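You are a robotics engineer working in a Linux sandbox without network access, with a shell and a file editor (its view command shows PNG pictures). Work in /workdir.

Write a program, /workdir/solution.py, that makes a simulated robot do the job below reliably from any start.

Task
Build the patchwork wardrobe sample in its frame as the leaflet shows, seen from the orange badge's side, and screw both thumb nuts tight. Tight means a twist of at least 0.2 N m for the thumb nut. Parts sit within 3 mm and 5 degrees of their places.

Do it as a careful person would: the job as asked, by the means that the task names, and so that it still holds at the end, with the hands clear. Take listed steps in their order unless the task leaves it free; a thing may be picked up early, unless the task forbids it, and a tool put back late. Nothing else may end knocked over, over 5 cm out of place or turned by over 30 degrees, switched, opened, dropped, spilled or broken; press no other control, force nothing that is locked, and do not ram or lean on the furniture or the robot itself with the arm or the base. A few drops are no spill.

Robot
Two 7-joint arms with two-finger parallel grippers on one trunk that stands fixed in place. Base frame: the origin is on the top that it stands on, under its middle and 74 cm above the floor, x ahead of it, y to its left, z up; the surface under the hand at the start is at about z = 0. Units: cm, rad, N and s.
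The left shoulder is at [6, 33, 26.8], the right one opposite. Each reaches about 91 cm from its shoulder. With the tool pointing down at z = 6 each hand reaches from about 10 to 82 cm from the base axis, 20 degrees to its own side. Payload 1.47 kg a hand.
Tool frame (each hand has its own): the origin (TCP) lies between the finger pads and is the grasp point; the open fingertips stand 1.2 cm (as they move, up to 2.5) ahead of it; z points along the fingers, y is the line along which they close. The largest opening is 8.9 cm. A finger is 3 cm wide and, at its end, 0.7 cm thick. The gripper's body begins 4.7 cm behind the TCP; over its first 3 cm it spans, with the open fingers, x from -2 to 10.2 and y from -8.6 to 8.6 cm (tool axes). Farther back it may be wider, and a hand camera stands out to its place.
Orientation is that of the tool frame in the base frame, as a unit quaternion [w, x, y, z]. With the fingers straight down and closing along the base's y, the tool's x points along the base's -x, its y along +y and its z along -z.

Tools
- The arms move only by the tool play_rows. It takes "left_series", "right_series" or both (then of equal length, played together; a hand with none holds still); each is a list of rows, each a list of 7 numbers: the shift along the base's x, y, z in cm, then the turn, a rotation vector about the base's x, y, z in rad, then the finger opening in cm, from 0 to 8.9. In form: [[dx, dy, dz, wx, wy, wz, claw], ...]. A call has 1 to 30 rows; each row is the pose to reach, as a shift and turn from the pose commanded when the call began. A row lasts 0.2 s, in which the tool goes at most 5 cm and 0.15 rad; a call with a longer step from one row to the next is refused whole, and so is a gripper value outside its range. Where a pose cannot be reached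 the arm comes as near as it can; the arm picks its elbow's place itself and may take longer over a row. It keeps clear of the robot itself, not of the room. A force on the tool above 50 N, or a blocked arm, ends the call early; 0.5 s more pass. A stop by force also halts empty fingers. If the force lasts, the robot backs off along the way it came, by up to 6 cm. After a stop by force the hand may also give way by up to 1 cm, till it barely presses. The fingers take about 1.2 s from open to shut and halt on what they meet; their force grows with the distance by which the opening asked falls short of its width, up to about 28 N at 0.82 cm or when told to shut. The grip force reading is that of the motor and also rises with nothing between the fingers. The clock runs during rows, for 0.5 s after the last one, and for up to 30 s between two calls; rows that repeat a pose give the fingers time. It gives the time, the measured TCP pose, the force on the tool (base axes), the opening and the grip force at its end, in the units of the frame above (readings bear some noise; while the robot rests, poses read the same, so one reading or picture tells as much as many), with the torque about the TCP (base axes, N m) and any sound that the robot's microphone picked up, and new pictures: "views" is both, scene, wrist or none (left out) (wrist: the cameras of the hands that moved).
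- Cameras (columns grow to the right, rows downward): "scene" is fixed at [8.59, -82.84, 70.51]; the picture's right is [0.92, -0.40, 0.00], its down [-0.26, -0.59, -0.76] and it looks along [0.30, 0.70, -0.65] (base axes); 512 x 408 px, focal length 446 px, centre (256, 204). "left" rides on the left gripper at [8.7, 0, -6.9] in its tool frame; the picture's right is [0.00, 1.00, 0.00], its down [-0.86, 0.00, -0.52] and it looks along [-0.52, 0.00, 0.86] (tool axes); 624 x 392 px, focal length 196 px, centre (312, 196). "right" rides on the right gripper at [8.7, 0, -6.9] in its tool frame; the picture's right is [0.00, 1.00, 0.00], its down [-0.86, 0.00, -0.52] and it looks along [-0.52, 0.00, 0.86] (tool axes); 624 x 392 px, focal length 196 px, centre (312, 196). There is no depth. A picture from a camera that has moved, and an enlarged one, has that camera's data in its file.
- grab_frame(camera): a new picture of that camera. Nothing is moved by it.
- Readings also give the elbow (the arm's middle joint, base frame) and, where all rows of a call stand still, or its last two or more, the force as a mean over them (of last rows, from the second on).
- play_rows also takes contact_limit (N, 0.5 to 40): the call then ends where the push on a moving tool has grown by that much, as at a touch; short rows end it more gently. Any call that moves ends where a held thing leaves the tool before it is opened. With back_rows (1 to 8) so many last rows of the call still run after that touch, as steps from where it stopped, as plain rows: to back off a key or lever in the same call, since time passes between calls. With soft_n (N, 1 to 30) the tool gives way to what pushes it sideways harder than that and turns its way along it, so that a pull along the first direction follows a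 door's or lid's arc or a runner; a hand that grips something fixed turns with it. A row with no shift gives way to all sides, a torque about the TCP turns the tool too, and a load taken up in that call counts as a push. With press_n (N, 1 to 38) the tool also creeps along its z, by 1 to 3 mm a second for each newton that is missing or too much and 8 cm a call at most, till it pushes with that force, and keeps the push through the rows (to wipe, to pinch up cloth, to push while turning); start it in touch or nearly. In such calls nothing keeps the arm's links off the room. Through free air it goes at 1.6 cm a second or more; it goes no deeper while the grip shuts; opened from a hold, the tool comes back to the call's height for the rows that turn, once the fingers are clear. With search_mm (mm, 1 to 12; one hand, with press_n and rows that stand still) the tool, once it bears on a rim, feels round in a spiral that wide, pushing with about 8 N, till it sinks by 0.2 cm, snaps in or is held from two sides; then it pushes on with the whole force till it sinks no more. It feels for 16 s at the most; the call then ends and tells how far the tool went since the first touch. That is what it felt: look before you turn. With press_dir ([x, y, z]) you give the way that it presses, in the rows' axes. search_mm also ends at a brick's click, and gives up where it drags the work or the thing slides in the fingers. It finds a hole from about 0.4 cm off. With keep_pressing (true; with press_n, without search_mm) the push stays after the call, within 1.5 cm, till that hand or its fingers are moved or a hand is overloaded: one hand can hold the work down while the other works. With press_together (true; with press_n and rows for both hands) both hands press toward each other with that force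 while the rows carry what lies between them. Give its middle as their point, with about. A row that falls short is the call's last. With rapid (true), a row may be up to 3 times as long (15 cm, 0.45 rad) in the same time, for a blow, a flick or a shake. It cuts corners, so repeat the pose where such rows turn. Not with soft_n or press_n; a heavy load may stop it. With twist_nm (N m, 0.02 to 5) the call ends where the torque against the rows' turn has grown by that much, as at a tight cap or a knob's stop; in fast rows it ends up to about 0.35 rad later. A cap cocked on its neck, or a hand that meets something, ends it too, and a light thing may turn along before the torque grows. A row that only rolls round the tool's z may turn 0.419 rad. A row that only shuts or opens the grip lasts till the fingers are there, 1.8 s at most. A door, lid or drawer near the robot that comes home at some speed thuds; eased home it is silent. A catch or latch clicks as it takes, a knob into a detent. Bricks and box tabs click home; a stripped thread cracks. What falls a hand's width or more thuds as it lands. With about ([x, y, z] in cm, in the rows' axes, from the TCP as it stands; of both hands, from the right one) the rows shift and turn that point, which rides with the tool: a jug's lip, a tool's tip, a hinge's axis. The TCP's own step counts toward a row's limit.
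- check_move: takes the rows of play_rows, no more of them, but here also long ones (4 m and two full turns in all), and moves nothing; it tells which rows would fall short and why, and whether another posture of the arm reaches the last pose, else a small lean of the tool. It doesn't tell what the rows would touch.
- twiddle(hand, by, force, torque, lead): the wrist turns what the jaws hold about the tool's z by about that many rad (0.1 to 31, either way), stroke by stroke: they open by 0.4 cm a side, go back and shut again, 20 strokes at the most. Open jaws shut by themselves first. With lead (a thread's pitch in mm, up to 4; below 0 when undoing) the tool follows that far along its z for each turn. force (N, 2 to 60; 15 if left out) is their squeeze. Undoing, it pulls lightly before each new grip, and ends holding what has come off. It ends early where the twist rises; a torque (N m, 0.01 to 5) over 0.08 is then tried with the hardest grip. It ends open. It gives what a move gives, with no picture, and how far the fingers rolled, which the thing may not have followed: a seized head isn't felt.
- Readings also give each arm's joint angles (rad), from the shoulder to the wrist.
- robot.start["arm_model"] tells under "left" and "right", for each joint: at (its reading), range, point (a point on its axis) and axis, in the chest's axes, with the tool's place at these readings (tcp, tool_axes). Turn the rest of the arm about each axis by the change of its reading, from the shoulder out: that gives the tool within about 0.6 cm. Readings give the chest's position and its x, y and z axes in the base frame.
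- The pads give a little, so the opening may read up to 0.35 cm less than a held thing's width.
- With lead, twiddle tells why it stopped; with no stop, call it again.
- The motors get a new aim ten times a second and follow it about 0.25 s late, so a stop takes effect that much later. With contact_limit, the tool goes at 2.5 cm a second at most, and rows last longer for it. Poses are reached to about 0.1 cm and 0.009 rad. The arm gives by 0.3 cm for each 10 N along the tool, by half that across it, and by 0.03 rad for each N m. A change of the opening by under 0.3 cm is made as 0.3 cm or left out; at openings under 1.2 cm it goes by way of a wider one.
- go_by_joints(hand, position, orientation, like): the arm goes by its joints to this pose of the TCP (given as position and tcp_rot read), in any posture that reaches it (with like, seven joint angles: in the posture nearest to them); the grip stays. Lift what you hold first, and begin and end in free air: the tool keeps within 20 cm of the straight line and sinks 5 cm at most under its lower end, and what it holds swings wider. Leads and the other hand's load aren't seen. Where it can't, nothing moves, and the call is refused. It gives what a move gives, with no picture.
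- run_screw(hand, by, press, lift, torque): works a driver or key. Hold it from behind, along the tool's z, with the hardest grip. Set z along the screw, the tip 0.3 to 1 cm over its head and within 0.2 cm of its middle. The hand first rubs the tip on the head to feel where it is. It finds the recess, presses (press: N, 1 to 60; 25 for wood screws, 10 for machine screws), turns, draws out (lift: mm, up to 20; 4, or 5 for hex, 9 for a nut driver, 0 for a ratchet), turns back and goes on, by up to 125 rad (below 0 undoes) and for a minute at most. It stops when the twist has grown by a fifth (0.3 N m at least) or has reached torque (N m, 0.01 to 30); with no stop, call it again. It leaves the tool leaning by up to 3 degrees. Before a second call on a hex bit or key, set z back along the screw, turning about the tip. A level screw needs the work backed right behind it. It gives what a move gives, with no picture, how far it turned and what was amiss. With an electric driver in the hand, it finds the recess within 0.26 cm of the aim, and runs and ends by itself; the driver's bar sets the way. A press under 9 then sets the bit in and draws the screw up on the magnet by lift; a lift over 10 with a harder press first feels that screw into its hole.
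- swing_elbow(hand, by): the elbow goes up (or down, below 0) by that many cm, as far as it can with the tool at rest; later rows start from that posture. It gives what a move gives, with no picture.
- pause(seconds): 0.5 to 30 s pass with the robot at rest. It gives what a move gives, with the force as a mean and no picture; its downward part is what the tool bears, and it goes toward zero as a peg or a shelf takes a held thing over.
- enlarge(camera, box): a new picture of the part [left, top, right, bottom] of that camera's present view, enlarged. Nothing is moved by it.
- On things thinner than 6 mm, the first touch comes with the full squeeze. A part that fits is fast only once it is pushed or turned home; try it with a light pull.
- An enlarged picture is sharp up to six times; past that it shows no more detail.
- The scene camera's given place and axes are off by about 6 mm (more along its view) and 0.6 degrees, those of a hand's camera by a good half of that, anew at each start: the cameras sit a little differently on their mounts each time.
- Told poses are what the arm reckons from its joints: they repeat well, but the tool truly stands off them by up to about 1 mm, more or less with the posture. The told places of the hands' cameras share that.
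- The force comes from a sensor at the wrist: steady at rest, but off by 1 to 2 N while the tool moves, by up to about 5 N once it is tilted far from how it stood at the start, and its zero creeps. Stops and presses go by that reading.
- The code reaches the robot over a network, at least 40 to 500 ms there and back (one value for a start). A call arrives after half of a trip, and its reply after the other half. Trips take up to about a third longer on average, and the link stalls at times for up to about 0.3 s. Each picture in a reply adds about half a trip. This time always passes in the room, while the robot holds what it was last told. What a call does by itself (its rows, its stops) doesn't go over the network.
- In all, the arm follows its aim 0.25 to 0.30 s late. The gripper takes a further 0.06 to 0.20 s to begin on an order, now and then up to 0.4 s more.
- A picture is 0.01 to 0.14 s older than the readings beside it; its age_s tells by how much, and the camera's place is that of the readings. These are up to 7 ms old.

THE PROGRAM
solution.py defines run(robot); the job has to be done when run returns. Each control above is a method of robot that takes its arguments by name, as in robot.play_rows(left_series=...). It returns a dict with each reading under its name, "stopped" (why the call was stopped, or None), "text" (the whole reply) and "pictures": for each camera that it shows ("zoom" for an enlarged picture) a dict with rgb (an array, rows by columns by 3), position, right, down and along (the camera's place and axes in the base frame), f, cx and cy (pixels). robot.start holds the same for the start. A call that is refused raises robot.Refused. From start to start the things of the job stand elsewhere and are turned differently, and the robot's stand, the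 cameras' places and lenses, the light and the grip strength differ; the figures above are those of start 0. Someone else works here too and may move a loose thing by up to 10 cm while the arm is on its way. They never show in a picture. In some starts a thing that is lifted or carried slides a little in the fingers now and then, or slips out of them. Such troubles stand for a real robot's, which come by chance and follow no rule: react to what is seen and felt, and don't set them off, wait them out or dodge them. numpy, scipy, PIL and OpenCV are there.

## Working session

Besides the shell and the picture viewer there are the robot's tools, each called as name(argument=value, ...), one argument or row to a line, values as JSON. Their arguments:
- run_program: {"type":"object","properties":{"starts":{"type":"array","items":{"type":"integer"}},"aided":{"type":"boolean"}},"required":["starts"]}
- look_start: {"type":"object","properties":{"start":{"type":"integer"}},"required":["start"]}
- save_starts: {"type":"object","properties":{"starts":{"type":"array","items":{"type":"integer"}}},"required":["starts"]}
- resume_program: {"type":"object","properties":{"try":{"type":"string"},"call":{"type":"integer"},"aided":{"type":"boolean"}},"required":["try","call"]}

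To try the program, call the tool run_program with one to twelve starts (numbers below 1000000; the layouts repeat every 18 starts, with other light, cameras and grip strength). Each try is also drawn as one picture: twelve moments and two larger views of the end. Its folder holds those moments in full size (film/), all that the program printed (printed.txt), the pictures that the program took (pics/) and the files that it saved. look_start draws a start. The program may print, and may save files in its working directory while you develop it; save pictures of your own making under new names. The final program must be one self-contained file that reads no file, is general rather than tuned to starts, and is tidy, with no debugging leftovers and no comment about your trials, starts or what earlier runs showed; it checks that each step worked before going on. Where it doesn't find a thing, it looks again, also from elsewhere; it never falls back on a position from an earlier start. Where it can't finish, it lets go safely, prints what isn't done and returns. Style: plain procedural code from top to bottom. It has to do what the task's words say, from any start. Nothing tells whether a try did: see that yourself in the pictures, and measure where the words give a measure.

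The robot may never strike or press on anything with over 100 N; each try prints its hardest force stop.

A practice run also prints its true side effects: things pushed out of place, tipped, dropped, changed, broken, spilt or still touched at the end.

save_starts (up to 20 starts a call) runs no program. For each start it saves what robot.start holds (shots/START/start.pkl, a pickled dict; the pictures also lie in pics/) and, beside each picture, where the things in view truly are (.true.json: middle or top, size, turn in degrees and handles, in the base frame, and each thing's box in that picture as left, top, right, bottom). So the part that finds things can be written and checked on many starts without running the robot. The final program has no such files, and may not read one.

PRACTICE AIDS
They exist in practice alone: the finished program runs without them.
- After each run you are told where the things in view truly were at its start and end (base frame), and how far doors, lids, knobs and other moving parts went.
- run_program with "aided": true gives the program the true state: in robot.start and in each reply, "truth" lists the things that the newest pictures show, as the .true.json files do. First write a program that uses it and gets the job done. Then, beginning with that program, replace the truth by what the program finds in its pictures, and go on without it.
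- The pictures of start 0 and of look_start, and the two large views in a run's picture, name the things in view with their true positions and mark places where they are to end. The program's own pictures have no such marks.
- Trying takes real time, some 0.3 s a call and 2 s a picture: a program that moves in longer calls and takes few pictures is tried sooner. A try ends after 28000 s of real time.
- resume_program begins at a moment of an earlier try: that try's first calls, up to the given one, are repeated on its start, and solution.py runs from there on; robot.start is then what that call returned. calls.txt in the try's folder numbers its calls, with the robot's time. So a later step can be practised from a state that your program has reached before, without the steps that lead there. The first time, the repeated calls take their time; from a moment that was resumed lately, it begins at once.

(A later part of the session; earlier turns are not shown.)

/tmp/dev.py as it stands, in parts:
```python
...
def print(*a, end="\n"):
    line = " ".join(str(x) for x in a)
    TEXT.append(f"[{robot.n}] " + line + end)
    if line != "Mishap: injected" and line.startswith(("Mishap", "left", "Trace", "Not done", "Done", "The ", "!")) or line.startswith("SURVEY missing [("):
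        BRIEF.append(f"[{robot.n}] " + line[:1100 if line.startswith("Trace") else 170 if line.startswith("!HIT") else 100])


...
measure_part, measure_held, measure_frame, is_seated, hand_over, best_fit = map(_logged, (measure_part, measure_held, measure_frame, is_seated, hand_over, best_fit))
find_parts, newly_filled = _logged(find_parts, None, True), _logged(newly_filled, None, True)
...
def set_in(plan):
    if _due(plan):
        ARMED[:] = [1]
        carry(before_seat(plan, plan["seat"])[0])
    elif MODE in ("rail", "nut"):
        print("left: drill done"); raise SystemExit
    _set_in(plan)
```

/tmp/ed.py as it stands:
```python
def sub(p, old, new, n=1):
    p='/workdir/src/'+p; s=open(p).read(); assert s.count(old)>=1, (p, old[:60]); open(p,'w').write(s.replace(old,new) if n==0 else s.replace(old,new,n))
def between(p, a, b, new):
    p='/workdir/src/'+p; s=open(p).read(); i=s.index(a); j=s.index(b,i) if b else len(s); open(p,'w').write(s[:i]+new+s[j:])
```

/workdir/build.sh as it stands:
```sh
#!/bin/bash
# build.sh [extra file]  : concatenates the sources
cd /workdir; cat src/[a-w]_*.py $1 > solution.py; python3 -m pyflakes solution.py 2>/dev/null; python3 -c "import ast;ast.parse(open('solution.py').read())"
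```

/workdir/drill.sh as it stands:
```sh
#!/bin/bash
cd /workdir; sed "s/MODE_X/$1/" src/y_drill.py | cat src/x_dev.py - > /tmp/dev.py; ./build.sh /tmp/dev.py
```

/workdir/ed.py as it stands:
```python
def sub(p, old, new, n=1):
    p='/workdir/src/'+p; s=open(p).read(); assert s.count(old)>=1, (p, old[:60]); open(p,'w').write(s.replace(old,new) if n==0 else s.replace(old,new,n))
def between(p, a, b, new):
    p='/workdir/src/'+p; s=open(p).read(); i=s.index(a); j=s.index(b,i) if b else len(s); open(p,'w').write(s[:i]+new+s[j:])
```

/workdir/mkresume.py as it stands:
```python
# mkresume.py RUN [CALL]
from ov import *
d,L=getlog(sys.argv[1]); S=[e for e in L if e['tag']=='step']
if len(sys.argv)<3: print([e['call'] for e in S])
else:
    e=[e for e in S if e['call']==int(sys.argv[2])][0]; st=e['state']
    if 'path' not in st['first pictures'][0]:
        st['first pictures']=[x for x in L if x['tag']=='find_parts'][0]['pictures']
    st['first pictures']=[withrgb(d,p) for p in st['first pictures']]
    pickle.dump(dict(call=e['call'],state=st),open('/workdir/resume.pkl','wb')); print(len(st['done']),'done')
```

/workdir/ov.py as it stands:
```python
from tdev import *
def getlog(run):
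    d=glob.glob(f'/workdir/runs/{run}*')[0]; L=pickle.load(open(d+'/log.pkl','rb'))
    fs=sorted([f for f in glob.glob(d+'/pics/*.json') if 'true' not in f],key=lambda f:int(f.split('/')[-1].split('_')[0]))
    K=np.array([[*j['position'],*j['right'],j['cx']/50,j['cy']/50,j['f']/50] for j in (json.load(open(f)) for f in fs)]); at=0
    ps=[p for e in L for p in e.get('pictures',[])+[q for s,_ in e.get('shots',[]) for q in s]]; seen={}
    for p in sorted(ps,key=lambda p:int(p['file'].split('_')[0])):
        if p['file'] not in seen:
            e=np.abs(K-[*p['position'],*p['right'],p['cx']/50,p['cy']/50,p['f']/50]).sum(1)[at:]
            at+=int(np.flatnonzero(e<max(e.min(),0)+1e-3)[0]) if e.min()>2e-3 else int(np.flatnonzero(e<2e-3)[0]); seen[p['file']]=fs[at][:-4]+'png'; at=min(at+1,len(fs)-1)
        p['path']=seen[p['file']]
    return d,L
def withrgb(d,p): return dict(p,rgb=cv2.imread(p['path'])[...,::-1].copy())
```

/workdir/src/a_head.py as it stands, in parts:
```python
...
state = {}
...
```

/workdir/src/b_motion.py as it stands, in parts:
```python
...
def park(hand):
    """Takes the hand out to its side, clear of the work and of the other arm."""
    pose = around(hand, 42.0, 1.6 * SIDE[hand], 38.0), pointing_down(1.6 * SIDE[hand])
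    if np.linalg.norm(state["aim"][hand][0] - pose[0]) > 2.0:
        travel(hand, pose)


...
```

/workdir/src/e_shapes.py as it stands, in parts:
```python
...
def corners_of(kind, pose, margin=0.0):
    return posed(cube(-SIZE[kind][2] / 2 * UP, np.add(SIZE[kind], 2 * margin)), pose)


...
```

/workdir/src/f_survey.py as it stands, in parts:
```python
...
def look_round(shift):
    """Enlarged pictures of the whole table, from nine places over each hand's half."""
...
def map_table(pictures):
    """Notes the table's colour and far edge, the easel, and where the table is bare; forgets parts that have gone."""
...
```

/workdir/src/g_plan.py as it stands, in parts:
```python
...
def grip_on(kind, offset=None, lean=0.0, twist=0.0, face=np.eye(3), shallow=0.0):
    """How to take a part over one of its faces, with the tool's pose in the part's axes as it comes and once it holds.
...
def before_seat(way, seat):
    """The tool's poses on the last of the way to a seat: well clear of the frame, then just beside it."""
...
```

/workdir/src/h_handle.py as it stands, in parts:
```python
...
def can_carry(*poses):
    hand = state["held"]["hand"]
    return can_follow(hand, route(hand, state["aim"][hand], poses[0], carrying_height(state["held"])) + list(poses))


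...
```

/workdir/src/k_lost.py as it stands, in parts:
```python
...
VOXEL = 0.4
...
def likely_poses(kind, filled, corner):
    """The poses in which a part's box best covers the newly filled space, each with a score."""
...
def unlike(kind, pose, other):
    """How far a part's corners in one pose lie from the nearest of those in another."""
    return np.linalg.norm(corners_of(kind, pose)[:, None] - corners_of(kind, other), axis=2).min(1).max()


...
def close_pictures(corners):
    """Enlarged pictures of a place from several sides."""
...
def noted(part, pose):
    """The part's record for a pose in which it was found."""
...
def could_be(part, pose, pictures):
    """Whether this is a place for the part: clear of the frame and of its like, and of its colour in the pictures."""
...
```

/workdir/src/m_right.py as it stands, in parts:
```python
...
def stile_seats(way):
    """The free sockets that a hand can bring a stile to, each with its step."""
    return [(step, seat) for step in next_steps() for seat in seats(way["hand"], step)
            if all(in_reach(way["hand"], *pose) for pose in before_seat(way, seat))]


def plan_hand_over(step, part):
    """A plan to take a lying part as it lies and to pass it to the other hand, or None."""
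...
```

run_program(
  starts=[90,91,96,99],
)

```text
start 90: the program ran to its end; ended at 1371 s after 844 calls; force stops 0; side effects: pd stile0 was dropped, not set down; pd stile1 was dropped, not set down; picture: runs/028_start90/film.png
truly, at the start (base frame, cm): grooved stile middle [47.1, 47.2, 10.6], turned -84.0 degrees; grooved stile middle [33.2, -39.6, 10.6], turned -83.0 degrees; tall panel middle [43.2, 31.4, 4.0], turned -97.0 degrees; trim strip middle [26.2, 18.0, 0.6], turned -80.0 degrees; medium panel middle [30.3, -26.0, 2.8], turned -90.0 degrees; trim strip middle [23.0, -11.3, 0.6], turned -88.0 degrees; low panel middle [44.3, -31.1, 1.4], turned -100.0 degrees; medium panel middle [38.4, 32.0, 2.8], turned -97.0 degrees; trim strip middle [18.5, -15.2, 0.6], turned -93.0 degrees; tall panel middle [39.9, -26.0, 4.0], turned -90.0 degrees; trim strip middle [54.4, 18.9, 0.6], turned 4.0 degrees; low panel middle [9.9, 17.1, 1.4], turned 75.0 degrees; medium panel middle [33.7, 32.6, 2.8], turned -97.0 degrees; trim strip middle [23.4, 1.3, 0.6], turned 127.0 degrees; low panel middle [23.2, 52.0, 1.4], turned -175.0 degrees; trim strip middle [7.9, -18.9, 0.6], turned 112.0 degrees
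truly, at the end (base frame, cm): grooved stile middle [40.5, 10.0, 11.6], turned 90.0 degrees; grooved stile middle [40.5, -2.0, 11.6], turned -90.0 degrees; tall panel middle [43.0, 30.5, 4.0], turned -98.0 degrees; trim strip middle [26.0, 18.0, 0.6], turned -82.0 degrees; medium panel middle [30.2, -26.0, 2.8], turned -90.0 degrees; trim strip middle [22.7, -11.8, 0.6], turned -83.0 degrees; low panel middle [44.3, -31.1, 1.4], turned -100.0 degrees; medium panel middle [38.3, 31.2, 2.8], turned -98.0 degrees; trim strip middle [18.5, -15.2, 0.6], turned -93.0 degrees; tall panel middle [39.9, -26.1, 4.0], turned -90.0 degrees; trim strip middle [54.4, 18.9, 0.6], turned 4.0 degrees; medium panel middle [33.5, 31.8, 2.8], turned -98.0 degrees; trim strip middle [22.4, 0.6, 0.5], turned 127.0 degrees; low panel middle [23.2, 52.0, 1.4], turned -175.0 degrees; trim strip middle [7.9, -18.9, 0.6], turned 112.0 degrees; tall panel middle [34.4, -26.1, 4.0], turned -90.0 degrees
[112] !INJECT stile [37. 16. 46.]
[184] ! SEARCH stile [26.3 25.8  1. ] [-1.   -0.01  0.  ] 0.74
[196] !INJECT stile [34. -8. 46.]
[255] !GONE strip [23.  1.  1.]
[269] ! SEARCH stile [21.6 -4.4  1.1] [ 1. -0.  0.] 0.61
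[272] !PLAN ('stile', 'metal', 1) right [17.4 28.5  1. ] 3.0 hand_over 396.8
[288] ! OVER stile [0.24 0.25 0.36] [-0. -0.  0.] [0.71 0.4  0.65 0.29 0.44]
[314] !PLAN ('stile', 'metal', -1) left [14.2  1.2  1.1] 0.7 hand_over 478.7
[328] ! OVER stile [-0.04 -0.06  0.15] [ 0.    0.01 -0.01] [0.6  0.52 0.44 0.53 0.29]
[336] !INJECT stile [35. -3. 44.]
[411] ! SEARCH stile [21.1 -4.3  1.2] [ 1. -0. -0.] 0.47
[424] ! SEARCH stile [19.  -5.1  1. ] [-1.   -0.    0.01] 0.49
[437] ! SEARCH stile [19.1 -5.1  1.3] [-0.85  0.52  0.07] 0.49
[441] ! DRAG stile left [19.3 -5.6  4.6] [-1.5  3.7  0. ] -3.1
[519] ! SEARCH stile [19.7 -0.6  1. ] [ 1. -0. -0.] 0.49
[532] ! SEARCH stile [19.7 -0.8  1.6] [ 0.86  0.5  -0.07] 0.52
[545] ! SEARCH stile [18.8 -1.   1.2] [1. 0. 0.] 0.38
[548] !PLAN ('stile', 'metal', -1) right [11. -4.  1.] 3.6 hand_over 921.4
[556] Mishap: the fingers met something on their way to the stile
[615] SURVEY missing [('strip', 'brass')] [('nut', 0.34), ('nut', 0.32), ('stile', 0.37)]
[688] ! SEARCH strip [22.4  0.6  0.5] [0. 1. 0.] 0.8
[691] !PLAN ('stile', 'metal', -1) left [11.3 -4.4  1.2] 3.9 hand_over 1102.9
[706] ! OVER stile [-0.71 -0.06 -0.69] [-0.   -0.02 -0.03] [0.66 0.62 0.37 0.49 0.35]
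[714] !INJECT stile [32. -2. 46.]
[786] ! SEARCH stile [ 34.8 -12.4   2.4] [ 1.   -0.08  0.02] 0.49
[800] ! SEARCH stile [ 34.9 -13.8   1.1] [-1.  0.  0.] 0.33
[805] !PLAN ('stile', 'metal', -1) left [ 36.9 -21.5   2.6] 5.2 hand_over 1295.6
[821] ! OVER stile [-0.15 -0.03 -0.58] [ 0.   -0.02 -0.  ] [0.6  0.49 0.46 0.38 0.4 ]
[844] left 18 [('tall', 'dark', 1), ('medium', 'red', 0)]

start 91: the program ran to its end; ended at 1023 s after 649 calls; force stops 0; side effects: none; picture: runs/028_start91/film.png
truly, at the start (base frame, cm): grooved stile middle [42.0, 41.2, 10.6], turned -85.0 degrees; grooved stile middle [23.4, -45.0, 10.6], turned -89.0 degrees; tall panel middle [33.8, 26.3, 4.0], turned -98.0 degrees; trim strip middle [12.0, -9.7, 0.6], turned 88.0 degrees; medium panel middle [21.2, -34.1, 2.8], turned -96.0 degrees; trim strip middle [8.8, 20.9, 0.6], turned -103.0 degrees; low panel middle [36.1, -42.2, 1.4], turned 89.0 degrees; medium panel middle [29.1, 27.0, 2.8], turned -98.0 degrees; trim strip middle [0.7, -16.5, 0.6], turned 7.0 degrees; tall panel middle [30.8, -35.1, 4.0], turned -96.0 degrees; trim strip middle [12.9, 4.5, 0.6], turned 114.0 degrees; low panel middle [18.7, 17.6, 1.4], turned 170.0 degrees; medium panel middle [24.3, 27.6, 2.8], turned -98.0 degrees; trim strip middle [21.3, -16.5, 0.6], turned 64.0 degrees; low panel middle [25.9, 53.4, 1.4], turned 43.0 degrees; trim strip middle [46.3, -9.1, 0.6], turned 67.0 degrees
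truly, at the end (base frame, cm): grooved stile middle [35.5, 4.9, 11.6], turned -90.0 degrees; grooved stile middle [35.5, -7.0, 11.6], turned -90.0 degrees; tall panel middle [33.8, 26.3, 4.0], turned -98.0 degrees; trim strip middle [12.0, -9.7, 0.6], turned 88.0 degrees; medium panel middle [21.2, -34.1, 2.8], turned -96.0 degrees; trim strip middle [8.8, 20.9, 0.6], turned -103.0 degrees; low panel middle [36.1, -42.2, 1.4], turned 89.0 degrees; medium panel middle [29.1, 27.0, 2.8], turned -98.0 degrees; trim strip middle [0.7, -16.5, 0.6], turned 7.0 degrees; tall panel middle [30.8, -35.1, 4.0], turned -96.0 degrees; trim strip middle [12.9, 4.5, 0.6], turned 114.0 degrees; low panel middle [18.7, 17.6, 1.4], turned 170.0 degrees; medium panel middle [24.3, 27.6, 2.8], turned -98.0 degrees; trim strip middle [21.3, -16.5, 0.6], turned 64.0 degrees; low panel middle [25.9, 53.4, 1.4], turned 43.0 degrees; trim strip middle [46.3, -9.1, 0.6], turned 67.0 degrees
[108] !INJECT stile [42. 41. 43.]
[180] ! SEARCH stile [41.4 30.8  2.8] [ 0.01  0.99 -0.11] 0.44
[194] ! SEARCH stile [41.4 30.8  2.6] [ 0.99  0.   -0.15] 0.49
[207] ! SEARCH stile [41.7 32.6  1. ] [ 1. -0. -0.] 0.32
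[222] !INJECT stile [ 23. -45.  20.]
[294] ! SEARCH stile [ 24.4 -47.8  10. ] [-0.    0.01  1.  ] 0.25
[307] ! SEARCH stile [ 23.2 -45.2  10.2] [-0. -0.  1.] 0.66
[334] !PLAN ('stile', 'metal', 1) left [41.6 21.6  1.2] 1.1 hand_over 520.0
[344] Mishap: the stile lies on another side than it seemed
[406] !PLAN ('stile', 'metal', 1) left [41.7 21.7  1. ] 1.3 hand_over 602.3
[420] ! OVER stile [-0.02  0.29  0.2 ] [-0.01 -0.    0.01] [0.44 0.4  0.29 0.31 0.2 ]
[428] !INJECT stile [32.  0. 46.]
[502] ! SEARCH stile [35.7 -7.3  9.3] [ 0.01  0.   -1.  ] 0.4
[516] ! SEARCH stile [31.5  0.3 10.1] [0. 0. 1.] 0.51
[530] !INJECT stile [32.  1. 21.]
[604] ! SEARCH stile [31.6  0.6 10. ] [ 0. -0.  1.] 0.46
[618] ! SEARCH stile [36.1 -9.  10.1] [-0. -0.  1.] 0.3
[649] left 18 [('tall', 'dark', 1), ('medium', 'red', 0)]

start 96: the program ran to its end; ended at 3736 s after 1758 calls; force stops 0; side effects: none; picture: runs/028_start96/film.png
truly, at the start (base frame, cm): grooved stile middle [35.0, 37.1, 10.6], turned -73.0 degrees; grooved stile middle [39.7, -48.5, 10.6], turned -65.0 degrees; tall panel middle [47.9, 25.3, 4.0], turned -76.0 degrees; trim strip middle [12.4, 23.0, 0.6], turned -125.0 degrees; medium panel middle [26.0, -34.9, 2.8], turned -87.0 degrees; trim strip middle [19.3, -14.5, 0.6], turned -159.0 degrees; low panel middle [32.3, -58.9, 1.4], turned -45.0 degrees; medium panel middle [43.2, 24.2, 2.8], turned -76.0 degrees; trim strip middle [10.3, -21.1, 0.6], turned 106.0 degrees; tall panel middle [35.6, -34.4, 4.0], turned -87.0 degrees; trim strip middle [58.3, 1.1, 0.6], turned 46.0 degrees; low panel middle [33.9, 21.9, 2.0], turned -76.0 degrees; medium panel middle [38.5, 23.0, 2.8], turned -76.0 degrees; trim strip middle [12.3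, -3.9, 0.6], turned -21.0 degrees; low panel middle [29.2, 20.7, 2.0], turned -76.0 degrees; trim strip middle [52.5, -11.2, 0.6], turned -80.0 degrees
truly, at the end (base frame, cm): grooved stile middle [40.5, 0.0, 11.6], turned -90.0 degrees; grooved stile middle [39.7, -48.5, 10.6], turned -62.0 degrees; tall panel middle [47.9, 25.3, 4.0], turned -76.0 degrees; trim strip middle [12.4, 23.0, 0.6], turned -125.0 degrees; medium panel middle [26.0, -34.9, 2.8], turned -87.0 degrees; trim strip middle [19.3, -14.5, 0.6], turned -159.0 degrees; low panel middle [32.3, -58.9, 1.4], turned -45.0 degrees; medium panel middle [43.2, 24.2, 2.8], turned -76.0 degrees; trim strip middle [10.3, -21.1, 0.6], turned 106.0 degrees; tall panel middle [35.6, -34.4, 4.0], turned -87.0 degrees; trim strip middle [58.3, 1.1, 0.6], turned 46.0 degrees; low panel middle [33.9, 21.9, 2.0], turned -76.0 degrees; medium panel middle [38.5, 23.0, 2.8], turned -76.0 degrees; trim strip middle [12.3, -3.9, 0.6], turned -21.0 degrees; low panel middle [29.2, 20.7, 2.0], turned -76.0 degrees; trim strip middle [52.5, -11.2, 0.6], turned -80.0 degrees
.  0. -1.] 0.23
[813] ! SEARCH stile [44.9  0.2  9.3] [ 0.  0. -1.] 0.24
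[826] ! SEARCH stile [41.   2.4 10.1] [ 0. -0.  1.] 0.35
[842] ! SEARCH stile [  6.1 -23.4   7.2] [-0.46  0.39 -0.8 ] 0.16
[856] ! SEARCH stile [36.2 36.3 10.1] [0. 0. 1.] 0.21
[872] ! SEARCH stile [  6.3 -22.7   6.1] [-0.7   0.04  0.71] 0.13
[872] The stile was not found again.
[872] Mishap: no part for the next step is at hand
[933] SURVEY missing [('stile', 'metal')] [('low', 0.39), ('nut', 0.38), ('low', 0.36)]
[1002] ! SEARCH stile [45.2  1.4  9.3] [-0.  0. -1.] 0.23
[1015] ! SEARCH stile [41.1  2.3 10.1] [-0.01  0.    1.  ] 0.35
[1028] ! SEARCH stile [45.2  2.2  9.3] [ 0. -0. -1.] 0.2
[1040] ! SEARCH stile [36.2 36.3 10.1] [ 0. -0.  1.] 0.22
[1040] The stile was not found again.
[1040] Mishap: no part for the next step is at hand
[1100] SURVEY missing [('stile', 'metal')] [('low', 0.39), ('nut', 0.38), ('low', 0.36)]
[1171] ! SEARCH stile [45.   1.9  9.3] [ 0.01 -0.01 -1.  ] 0.24
[1184] ! SEARCH stile [41.   2.8 10.1] [ 0. -0.  1.] 0.32
[1196] ! SEARCH stile [36.2 36.3 10.1] [ 0. -0.  1.] 0.21
[1209] ! SEARCH stile [36.2 37.  10.1] [0. 0. 1.] 0.19
[1209] The stile was not found again.
[1209] Mishap: no part for the next step is at hand
[1269] SURVEY missing [('stile', 'metal')] [('low', 0.39), ('nut', 0.38), ('low', 0.36)]
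[1339] ! SEARCH stile [44.9  1.1  9.3] [ 0.01 -0.   -1.  ] 0.25
[1352] ! SEARCH stile [41.1  2.6  9.3] [ 0.   -0.01 -1.  ] 0.3
[1368] ! SEARCH stile [  7.3 -21.7   9.3] [ 0.2  -0.55  0.81] 0.18
[1382] ! SEARCH stile [36.3 36.3 10.1] [-0.  0.  1.] 0.21
[1382] The stile was not found again.
[1382] Mishap: no part for the next step is at hand
[1440] SURVEY missing [('stile', 'metal')] [('low', 0.39), ('nut', 0.38), ('low', 0.36)]
[1511] ! SEARCH stile [44.6  2.2 10.1] [-0.01 -0.    1.  ] 0.25
[1524] ! SEARCH stile [41.1  2.6  9.3] [-0.   -0.01 -1.  ] 0.3
[1537] ! SEARCH stile [36.2 36.3 10.1] [ 0. -0.  1.] 0.22
[1537] The stile was not found again.
[1539] Mishap: no part for the next step is at hand
[1597] SURVEY missing [('stile', 'metal')] [('low', 0.39), ('nut', 0.38), ('low', 0.36)]
[1667] ! SEARCH stile [44.7  2.1  9.3] [ 0.01  0.   -1.  ] 0.25
[1680] ! SEARCH stile [41.   2.7 10.1] [ 0. -0.  1.] 0.31
[1692] ! SEARCH stile [35.6 35.8 10.1] [-0.  0.  1.] 0.21
[1692] The stile was not found again.
[1694] Mishap: no part for the next step is at hand
[1755] Mishap: no part for the next step is at hand
[1758] left 19 [('stile', 'metal', -1), ('tall', 'dark', 1)]

start 99: the program ran to its end; ended at 1203 s after 728 calls; force stops 0; side effects: pd stile0 was dropped, not set down; pd stile1 was dropped, not set down; picture: runs/028_start99/film.png
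truly, at the start (base frame, cm): grooved stile middle [35.4, 45.4, 10.6], turned -98.0 degrees; grooved stile middle [24.4, -41.7, 10.6], turned -97.0 degrees; tall panel middle [38.7, 27.5, 4.0], turned -90.0 degrees; trim strip middle [10.7, -2.4, 0.6], turned 102.0 degrees; medium panel middle [19.0, -29.6, 2.8], turned -92.0 degrees; trim strip middle [8.5, -12.0, 0.6], turned -178.0 degrees; medium panel middle [33.9, 27.5, 2.8], turned -90.0 degrees; trim strip middle [5.5, 12.0, 0.6], turned 84.0 degrees; tall panel middle [28.6, -30.0, 4.0], turned -92.0 degrees; trim strip middle [13.7, 9.2, 0.6], turned -7.0 degrees; medium panel middle [29.1, 27.6, 2.8], turned -90.0 degrees; trim strip middle [15.3, -1.9, 0.6], turned -99.0 degrees; low panel middle [19.9, 41.8, 1.4], turned 40.0 degrees; trim strip middle [42.2, 12.6, 0.6], turned -133.0 degrees; tall panel middle [23.8, -29.8, 4.0], turned -92.0 degrees; top rail middle [21.6, -1.0, 0.7], turned -90.0 degrees
truly, at the end (base frame, cm): grooved stile middle [30.5, -7.0, 11.6], turned -90.0 degrees; grooved stile middle [30.5, 4.9, 11.6], turned 90.0 degrees; tall panel middle [39.0, 28.4, 4.0], turned -88.0 degrees; trim strip middle [10.7, -2.4, 0.6], turned 102.0 degrees; medium panel middle [19.0, -29.6, 2.8], turned -92.0 degrees; trim strip middle [8.5, -12.0, 0.6], turned -178.0 degrees; low panel middle [15.8, -56.1, 1.4], turned -77.0 degrees; medium panel middle [34.1, 29.0, 2.8], turned -88.0 degrees; trim strip middle [5.5, 12.0, 0.6], turned 84.0 degrees; tall panel middle [28.6, -30.0, 4.0], turned -92.0 degrees; trim strip middle [13.7, 9.2, 0.6], turned -7.0 degrees; low panel middle [9.3, 25.4, 1.4], turned 4.0 degrees; medium panel middle [29.3, 27.8, 2.8], turned -89.0 degrees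; trim strip middle [15.3, -1.9, 0.6], turned -99.0 degrees; low panel middle [19.9, 41.8, 1.4], turned 40.0 degrees; trim strip middle [47.6, 14.0, 0.5], turned -75.0 degrees
[113] !INJECT stile [36. 24. 46.]
[186] ! SEARCH stile [40.1 13.1  1.4] [-0.6 -0.8 -0. ] 0.52
[206] !INJECT stile [ 29. -44.  46.]
[278] ! SEARCH stile [ 29.5 -50.8   1.3] [ 0.95  0.33 -0.01] 0.66
[279] ! DRAG stile right [ 29.8 -50.8   4.6] [ 3.1 -7.4  0. ] -2.4
[356] ! SEARCH stile [ 32.3 -58.1   1. ] [-1.  0.  0.] 0.66
[357] !PLAN ('stile', 'metal', 1) right [ 33.7 -67.3   1.1] 0.9 hand_over 532.5
[372] ! OVER stile [ 0.15 -0.12  0.23] [0.   0.   0.01] [0.71 0.62 0.52 0.45 0.3 ]
[395] ! DRAG stile left [39.5 12.9  4.7] [7.4 3.1 0. ] -0.4
[471] ! SEARCH stile [45.  14.5  1. ] [ 1. -0.  0.] 0.65
[473] !PLAN ('stile', 'metal', -1) right [48.2  5.8  1. ] 3.4 hand_over 760.6
[490] ! OVER stile [-0.88  0.08 -0.18] [-0.   -0.1   0.01] [0.45 0.37 0.71 0.32 0.43]
[499] !INJECT stile [36.  5. 44.]
[559] !GONE strip [42. 12.  1.]
[571] ! SEARCH stile [40.  15.6  1.3] [1.   0.02 0.04] 0.63
[575] !PLAN ('stile', 'metal', -1) right [33.4 22.2  1.6] 0.8 hand_over 941.5
[590] ! OVER stile [-0.04 -0.03  0.25] [0.   0.   0.01] [0.69 0.62 0.45 0.61 0.3 ]
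[598] !INJECT stile [34.  4. 45.]
[670] ! SEARCH stile [39.  14.9  1.3] [-1.   -0.04  0.06] 0.59
[674] !PLAN ('stile', 'metal', -1) right [33.8 22.7  1.9] 1.2 hand_over 1112.8
[690] ! OVER stile [-0.07 -0.04  0.23] [-0.01 -0.   -0.01] [0.68 0.42 0.37 0.28 0.31]
[728] left 18 [('tall', 'dark', 1), ('medium', 'red', 0)]
```

```bash
cd /workdir; grep -v "CANNOT\|ELBOW\|RELAX\|like" runs/028_start90/dev.txt | awk -F'[][]' '($2>=272 && $2<=314) || $2>=805' | cut -c1-150; echo; grep -v "CANNOT\|ELBOW\|RELAX\|like" runs/028_start96/dev.txt | awk -F'[][]' '$2>=95 && $2<=640' | grep "!\|Mishap\|SURVEY\|The " | cut -c1-130
```

```text
[272] !PLAN ('stile', 'metal', 1) right [17.4 28.5  1. ] 3.0 hand_over 396.8
[276] PART fallen stile [-0.03  0.05 -0.02] [ 0.   -0.01  0.  ] 0.59
[278] PART fallen stile [-0.09  0.    0.02] [ 0. -0.  0.] 0.64
[280]   down 0.18 [-0.01  0.07] [-0.2, -1.0, 2.5] None
[281]   gap 2.0 2.0
[288] ! OVER stile [0.24 0.25 0.36] [-0. -0.  0.] [0.71 0.4  0.65 0.29 0.44]
[291]   over None [2.6, -0.8, 2.1] [-2.2, 0.0, -1.8] 2.05
[303] HELD stile [-0.256  0.192  0.301  0.004  0.    -0.003] 0.87 0.97
[304] FRAME [-0.01 -0.09] 0.9
[308]   feel 0 0.18 [0.6, -0.1, 0.2] True
[311] FRAME [-0.08 -0.03] 1.0
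[314] !PLAN ('stile', 'metal', -1) left [14.2  1.2  1.1] 0.7 hand_over 478.7
[805] !PLAN ('stile', 'metal', -1) left [ 36.9 -21.5   2.6] 5.2 hand_over 1295.6
[809] PART fallen stile [-0.25  0.17  0.26] [-0.02 -0.   -0.01] 0.45
[811] PART fallen stile [-0.22  0.12  0.21] [-0.02  0.   -0.  ] 0.47
[813]   down 0.01 [ 0.05 -0.05] [0.0, -0.6, 0.0] None
[814]   gap 1.96 2.0
[821] ! OVER stile [-0.15 -0.03 -0.58] [ 0.   -0.02 -0.  ] [0.6  0.49 0.46 0.38 0.4 ]
[824]   over None [-0.9, -0.6, -1.0] [1.3, -1.1, 0.0] 2.0
[836] HELD stile [-0.02   0.045  0.207 -0.004 -0.003 -0.008] 0.94 0.94
[837] FRAME [-0.01  0.03] 0.83
[839]   feel 0 0.2 [-0.3, -0.3, -0.4] True
[842] FRAME [-0.07  0.03] 1.0
[844] left 18 [('tall', 'dark', 1), ('medium', 'red', 0)]

[98] SURVEY missing [] [('low', 0.39), ('nut', 0.38), ('low', 0.36)]
[109] !INJECT stile [ 40. -49.  24.]
[109] Mishap: injected
[182] ! SEARCH stile [ 42.6 -49.7  10.1] [ 0.   -0.01  1.  ] 0.27
[198] ! SEARCH stile [  6.5 -22.5   8.5] [ 0.08 -0.56  0.83] 0.17
[215] ! SEARCH stile [  5.8 -21.6   7.7] [-0.03 -0.69  0.72] 0.16
[232] ! SEARCH stile [  6.1 -23.    5.5] [-0.16 -0.7   0.7 ] 0.14
[232] The stile was not found again.
[246] !INJECT stile [35. 37. 34.]
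[246] Mishap: injected
[319] ! SEARCH stile [34.9 37.2 10.2] [-0. -0.  1.] 0.57
[333] ! SEARCH stile [32.1 38.  10.1] [ 0. -0.  1.] 0.24
[358] Mishap: no part for the next step is at hand
[417] SURVEY missing [('stile', 'metal')] [('low', 0.39), ('nut', 0.38), ('low', 0.36)]
[488] ! SEARCH stile [41.1  2.3 10.1] [ 0.01 -0.    1.  ] 0.36
[501] ! SEARCH stile [45.2  1.3  9.3] [ 0. -0. -1.] 0.24
[518] ! SEARCH stile [  6.3 -23.2   7.6] [-0.07  0.56  0.82] 0.17
[532] ! SEARCH stile [36.3 36.3 10.1] [-0. -0.  1.] 0.21
[548] ! SEARCH stile [  7.2 -22.3   8.5] [-0.36 -0.45  0.81] 0.19
[548] The stile was not found again.
[548] Mishap: no part for the next step is at hand
[611] SURVEY missing [('stile', 'metal')] [('low', 0.39), ('nut', 0.38), ('low', 0.36)]
```

```bash
cd /workdir; python3 - <<'E'
from ed import *
between('k_lost.py','def search',None,'''def places_to_look(part, near, pictures):
    """Round by round, groups of poses to try for a lost part: where it stood, near where it was lost, farther off."""
    kind, tried = part["kind"], []
    stood = [pose for pose in state["empty stands"] if kind == "stile"] or [part["pose"]] * ("pose" in part)
    for half in (26.0, 50.0):
        corner = np.r_[near[:2] - half, 0]
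        filled = newly_filled(pictures, part, corner, (int(2 * half / VOXEL),) * 2 + (int(24 / VOXEL),))
        guesses, groups = [pose for score, pose in likely_poses(kind, filled, corner) if score > 0.25], []
        for pose in guesses:
            if len(groups) < 3 and all(unlike(kind, pose, other) > 3 for other in tried):
                tried.append(pose)
                groups.append([other for other in guesses if unlike(kind, other, pose) < 3][:8])
        yield groups[:1] + [[pose] for pose in stood] + groups[1:]
        stood = []


def search(part, near):
    """Looks over the table for a lost part, and closely at the likely places; tells whether it was found."""
    kind, pictures = part["kind"], look_round(state["first shift"])
    map_table(pictures)
    best, best_share = None, 0.45
    for groups in places_to_look(part, near, pictures):
        for guesses in groups:
            if best_share < 0.6:
                views = close_pictures(corners_of(kind, guesses[0], 1.5))
                pose, share = best_fit(views, kind, guesses)
                print("! SEARCH", kind, corners_of(kind, pose).mean(0).round(1), pose[1][2].round(2), round(share, 2))  # DEV
                if share > best_share and could_be(part, pose, views):
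                    best, best_share = pose, share
        if best:
            state["parts"].append(noted(part, best))
            state["empty stands"] = [stand for stand in state["empty stands"] if np.linalg.norm(stand[0] - best[0]) > 2]
            return True
    return False


''')
E
grep -n "!PLAN\|SEARCH\|Mishap" runs/024_start63/dev.txt | head -8 | cut -c1-140; python3 mkresume.py 024_start63
cat > /tmp/exp.py <<'E'

_meetings, _put_down = meetings, put_down
def meetings(way, step):
    return [m for m in _meetings(way, step) if np.allclose(m[1]["holding"][0], grip_on(step[0])["holding"][0])]
def put_down(taken):
    for step, seat in stile_seats(taken):
        if can_carry(*before_seat(taken, seat)):
            set_in(dict(taken, step=step, seat=seat)); park(taken["hand"])
            print("left: direct set_in done"); raise SystemExit
E
cat src/x_dev.py /tmp/exp.py > /tmp/dev.py; ./build.sh /tmp/dev.py
```

```text
66:[276] Mishap: the strip is not where it was seen
72:[353] ! SEARCH strip [13.9 16.3  0.6] [-0.  0.  1.] 0.79
79:[366] Mishap: the strip did not come up: stopped in row 7 (left hand): the held thing left the tool; the commanded pose is now the measur
82:[437] ! SEARCH strip [43.1 11.7  0.5] [0. 1. 0.] 0.93
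100:[481] Mishap: the strip did not come up: stopped in row 7 (left hand): the held thing left the tool; the commanded pose is now the measu
101:[555] ! SEARCH strip [32.2 -0.4  5.3] [0.01 0.39 0.92] 0.37
103:[565] ! SEARCH strip [31.2 -3.   0.7] [-0. -0.  1.] 0.48
105:[575] ! SEARCH strip [31.1 -1.5  0.6] [ 0. -0.  1.] 0.32
[94, 103, 127, 136, 173, 204, 233, 262, 278, 353, 368, 370, 437, 464, 483, 485, 575, 604, 620, 688, 712, 781, 805, 875, 899, 967, 992, 1061, 1089, 1158, 1182, 1251, 1276, 1345]
```

```bash
cd /workdir; python3 mkresume.py 024_start63 437
```

```text
5 done
```

resume_program(
  try="024_start63",
  call=437,
)

```text
start 63: the program ran to its end; ended at 1473 s after 543 calls; force stops 0; side effects: pd medium brown is still touched; picture: runs/029_start63/film.png
truly, at the start (base frame, cm): grooved stile middle [35.4, 45.4, 10.6], turned -98.0 degrees; grooved stile middle [24.4, -41.7, 10.6], turned -97.0 degrees; tall panel middle [38.7, 27.5, 4.0], turned -90.0 degrees; trim strip middle [10.7, -2.4, 0.6], turned 102.0 degrees; medium panel middle [19.0, -29.6, 2.8], turned -92.0 degrees; medium panel middle [33.9, 27.5, 2.8], turned -90.0 degrees; trim strip middle [5.5, 12.0, 0.6], turned 84.0 degrees; tall panel middle [28.6, -30.0, 4.0], turned -92.0 degrees; trim strip middle [13.7, 9.2, 0.6], turned -7.0 degrees; low panel middle [9.3, 25.4, 1.4], turned 4.0 degrees; medium panel middle [29.1, 27.6, 2.8], turned -90.0 degrees; trim strip middle [15.3, -1.9, 0.6], turned -99.0 degrees; low panel middle [19.9, 41.8, 1.4], turned 40.0 degrees; trim strip middle [42.2, 12.6, 0.6], turned -133.0 degrees; tall panel middle [23.8, -29.8, 4.0], turned -92.0 degrees; top rail middle [21.6, -1.0, 0.7], turned -90.0 degrees
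truly, at the end (base frame, cm): grooved stile middle [30.5, 5.0, 11.6], turned -90.0 degrees; grooved stile middle [30.5, -6.9, 11.6], turned -90.0 degrees; tall panel middle [30.5, 11.0, 7.4], turned -90.0 degrees; trim strip middle [30.6, 10.9, 11.4], turned 90.0 degrees; medium panel middle [4.7, 77.4, 32.6], turned 92.0 degrees; low panel middle [15.8, -56.1, 1.4], turned -77.0 degrees; medium panel middle [30.6, -1.0, 6.2], turned -90.0 degrees; trim strip middle [5.5, 12.0, 0.6], turned 84.0 degrees; tall panel middle [30.6, -1.0, 13.0], turned -90.0 degrees; trim strip middle [30.6, -1.0, 9.0], turned -90.0 degrees; low panel middle [9.3, 25.4, 1.4], turned 4.0 degrees; medium panel middle [30.5, -12.9, 6.2], turned -90.0 degrees; low panel middle [19.9, 41.8, 1.4], turned 40.0 degrees; trim strip middle [43.1, 11.8, 0.5], turned -132.0 degrees; tall panel middle [23.8, -29.8, 4.0], turned -92.0 degrees; top rail middle [21.6, -1.0, 0.7], turned -90.0 degrees
[479] Mishap: the strip did not come up: stopped in row 7 (left hand): the held thing left the tool; the c
[565] ! SEARCH strip [  8.1 -11.2   0.5] [ 0.  1. -0.] 0.71
[664] Mishap: the medium stuck on its way down
[677] Mishap: the medium stuck on its way down
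[690] Mishap: the medium stuck on its way down
[703] Mishap: the medium stuck on its way down
[716] Mishap: the medium stuck on its way down
[729] Mishap: the medium stuck on its way down
[742] Mishap: the medium stuck on its way down
[755] Mishap: the medium stuck on its way down
[768] Mishap: the medium stuck on its way down
[781] Mishap: the medium stuck on its way down
[794] Mishap: the medium stuck on its way down
[807] Mishap: the medium stuck on its way down
[820] Mishap: the medium stuck on its way down
[833] Mishap: the medium stuck on its way down
[846] Mishap: the medium stuck on its way down
[859] Mishap: the medium stuck on its way down
[872] Mishap: the medium stuck on its way down
[885] Mishap: the medium stuck on its way down
[898] Mishap: the medium stuck on its way down
[911] Mishap: the medium stuck on its way down
[924] Mishap: the medium stuck on its way down
[937] Mishap: the medium stuck on its way down
[950] Mishap: the medium stuck on its way down
[963] Mishap: the medium stuck on its way down
[976] Mishap: the medium stuck on its way down
[980] left 11 [('medium', 'brown', 1), ('low', 'brown', -1)]
```

```bash
cd /workdir; grep -v "CANNOT\|ELBOW\|RELAX\|like" runs/029_start63/dev.txt | awk -F'[][]' '($2>=437 && $2<=680)' | grep -v "PART" | cut -c1-140; grep -c . runs/029_start63/dev.txt
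```

```text
[442] PLAN ('strip', 'brass', 0) right [13.9 16.3  1.2] 1.1 set_in 627.1
[450]   down 0.06 [ 0.01 -0.01] [0.5, -0.5, 0.2] None
[451]   gap 1.01 1.0
[457] HELD strip [-0.131 -0.078  0.05   0.     0.002 -0.002] 0.93 0.93
[458] FRAME [0.1  0.06] 1.0
[461]   level [0.6, -0.3, -0.1] None
[462]   down 0.02 [0.05 0.05] [-0.1, -0.9, 5.0] None
[469] PLAN ('strip', 'brass', 1) left [  8.5 -11.9   1.2] 1.0 set_in 688.6
[477]   down 0.03 [ 0.05 -0.04] [-0.1, 0.0, 0.2] None
[478]   gap 1.01 1.0
[479] Mishap: the strip did not come up: stopped in row 7 (left hand): the held thing left the tool; the commanded pose is now the measured 
[565] ! SEARCH strip [  8.1 -11.2   0.5] [ 0.  1. -0.] 0.71
[567] PLAN ('strip', 'brass', -1) right [15.2 -1.9  1.2] 1.2 set_in 826.9
[574]   down 0.0 [0.02 0.06] [0.3, -0.3, 0.2] None
[575]   gap 1.01 1.0
[581] HELD strip [-0.026  0.022  0.065  0.    -0.003 -0.001] 1.0 1.0
[582] FRAME [ 0.04 -0.08] 1.0
[585]   level [0.4, -0.2, -0.2] None
[586]   down -0.09 [0.06 0.04] [-1.1, -0.9, 4.1] None
[593] PLAN ('strip', 'brass', 1) left [10.8 -2.4  1.2] 1.6 set_in 881.2
[601]   down 0.04 [0.06 0.03] [-0.1, 0.0, 0.2] None
[602]   gap 1.01 1.0
[608] HELD strip [ 0.005 -0.024  0.013 -0.     0.002  0.   ] 0.94 0.94
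[609] FRAME [0.06 0.02] 1.0
[612]   level [-0.4, -0.2, 0.0] None
[613]   down -0.0 [-0.01 -0.06] [-0.3, 0.4, 1.0] stopped in row 24 (left hand): the force on the tool changed by as muc
[617] PLAN ('tall', 'white', 0) left [ 28.5 -29.9   7.4] 1.6 set_in 924.3
[624]   down 0.04 [ 0.   -0.03] [-0.1, 0.0, 0.1] None
[625]   gap 1.01 1.0
[631] HELD tall [-0.075 -0.016  0.056 -0.003 -0.01   0.003] 0.99 0.99
[632] FRAME [0.02 0.01] 1.0
[635]   level [-0.2, -0.1, -0.4] None
[636]   down -0.02 [-0.01 -0.07] [-0.3, 0.1, 3.7] None
[644] PLAN ('medium', 'brown', 1) left [ 19.  -29.4   5. ] 2.9 put_down 964.5
[651]   down -0.05 [0.01 0.05] [0.1, -0.7, 1.4] None
[652]   gap 1.01 1.0
[659] HELD medium [ 0.026 -0.054 -0.05  -0.002  0.006  0.004] 0.77 0.87
[660] FRAME [ 0.07 -0.01] 1.0
[663]   level [-0.2, -1.0, 1.1] None
[664]   down 5.67 [-0.03 -0.06] [-0.2, -3.6, 1.8] stopped in row 6 (left hand): the force on the tool changed by as much
[664] Mishap: the medium stuck on its way down
[672] HELD medium [ 0.021  0.012  0.005 -0.001 -0.002 -0.001] 0.76 0.86
[673] FRAME [ 0.07 -0.01] 1.0
[676]   level [-0.8, -0.5, 0.6] None
[677]   down 5.67 [-0.04 -0.07] [-0.4, -3.6, 1.5] stopped in row 6 (left hand): the force on the tool changed by as much
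[677] Mishap: the medium stuck on its way down
188
```

View /workdir/runs/029_start63/film.png

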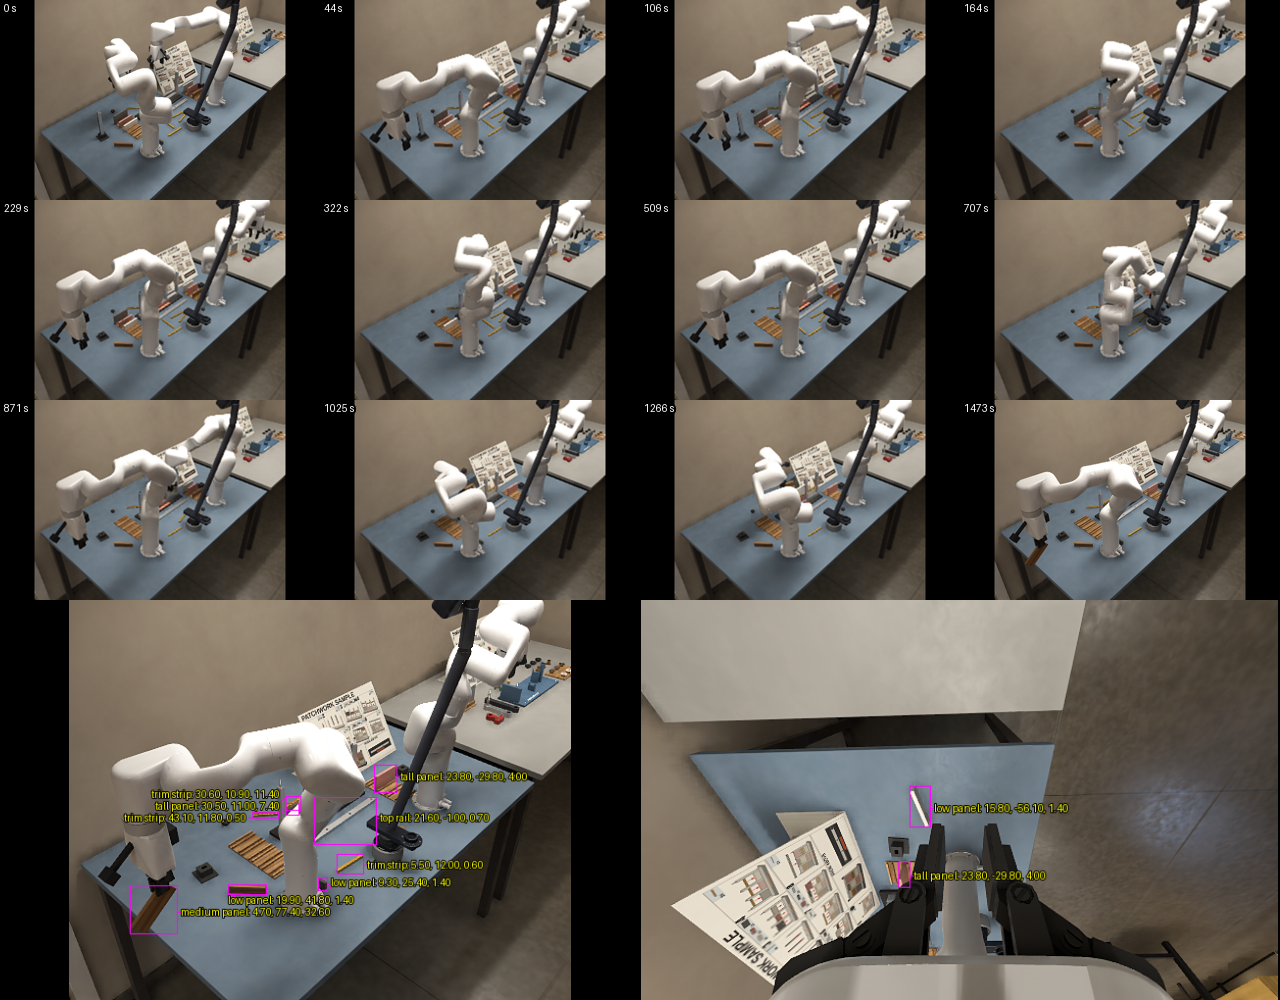

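```bash
cd /workdir; cat > /tmp/exp.py <<'E'

_meetings = meetings
def meetings(way, step):
    return [m for m in _meetings(way, step) if np.allclose(m[1]["holding"][0], grip_on(step[0])["holding"][0])]
def make_plan(steps):
    part = [p for p in state["parts"] if p["rest"] == "fallen"][0]
    return plan_hand_over(steps[0], part)
def put_down(taken):
    for step, seat in stile_seats(taken):
        if can_carry(*before_seat(taken, seat)):
            set_in(dict(taken, step=step, seat=seat)); park(taken["hand"])
            print("left: direct set_in done"); break
    raise SystemExit
E
cat src/x_dev.py /tmp/exp.py > /tmp/dev.py; ./build.sh /tmp/dev.py
```

```text
(no output)
```

resume_program(
  try="024_start63",
  call=437,
)

```text
start 63: the program ran to its end; ended at 705 s after 41 calls; force stops 0; side effects: none; picture: runs/030_start63/film.png
truly, at the start (base frame, cm): grooved stile middle [35.4, 45.4, 10.6], turned -98.0 degrees; grooved stile middle [24.4, -41.7, 10.6], turned -97.0 degrees; tall panel middle [38.7, 27.5, 4.0], turned -90.0 degrees; trim strip middle [10.7, -2.4, 0.6], turned 102.0 degrees; medium panel middle [19.0, -29.6, 2.8], turned -92.0 degrees; medium panel middle [33.9, 27.5, 2.8], turned -90.0 degrees; trim strip middle [5.5, 12.0, 0.6], turned 84.0 degrees; tall panel middle [28.6, -30.0, 4.0], turned -92.0 degrees; trim strip middle [13.7, 9.2, 0.6], turned -7.0 degrees; low panel middle [9.3, 25.4, 1.4], turned 4.0 degrees; medium panel middle [29.1, 27.6, 2.8], turned -90.0 degrees; trim strip middle [15.3, -1.9, 0.6], turned -99.0 degrees; low panel middle [19.9, 41.8, 1.4], turned 40.0 degrees; trim strip middle [42.2, 12.6, 0.6], turned -133.0 degrees; tall panel middle [23.8, -29.8, 4.0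], turned -92.0 degrees; top rail middle [21.6, -1.0, 0.7], turned -90.0 degrees
truly, at the end (base frame, cm): grooved stile middle [30.5, 4.9, 11.6], turned -90.0 degrees; grooved stile middle [30.5, -6.9, 11.6], turned -90.0 degrees; tall panel middle [30.5, 11.0, 7.4], turned -90.0 degrees; trim strip middle [10.7, -2.4, 0.6], turned 102.0 degrees; medium panel middle [19.0, -29.6, 2.8], turned -92.0 degrees; trim strip middle [8.5, -12.0, 0.6], turned -178.0 degrees; low panel middle [15.8, -56.1, 1.4], turned -77.0 degrees; medium panel middle [30.6, -1.0, 6.2], turned -90.0 degrees; trim strip middle [5.5, 12.0, 0.6], turned 84.0 degrees; tall panel middle [28.6, -30.0, 4.0], turned -92.0 degrees; trim strip middle [13.9, 16.4, 0.6], turned -12.0 degrees; low panel middle [9.3, 25.4, 1.4], turned 4.0 degrees; medium panel middle [30.5, -12.9, 6.2], turned -90.0 degrees; trim strip middle [15.3, -1.9, 0.6], turned -99.0 degrees; low panel middle [19.9, 41.8, 1.4], turned 40.0 degrees; trim strip middle [30.5, 11.0, 11.4], turned -90.0 degrees
[438] !PLAN ('strip', 'brass', 1) left [43.6 11.3  0.5] 1.0 hand_over 619.0
[453] ! OVER strip [-0.18 -0.   -0.23] [ 0.   -0.03 -0.01] [0.86 0.46 0.56 0.47 0.47]
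[478] left: direct set_in done
```

```bash
cd /workdir; sed -i 's/_print("\\n".join(BRIEF))/_print("\\n".join(BRIEF if len(BRIEF) < 32 else BRIEF[:24] + ["..."] + BRIEF[-6:]))/' src/x_dev.py; ./drill.sh rail
```

```text
(no output)
```

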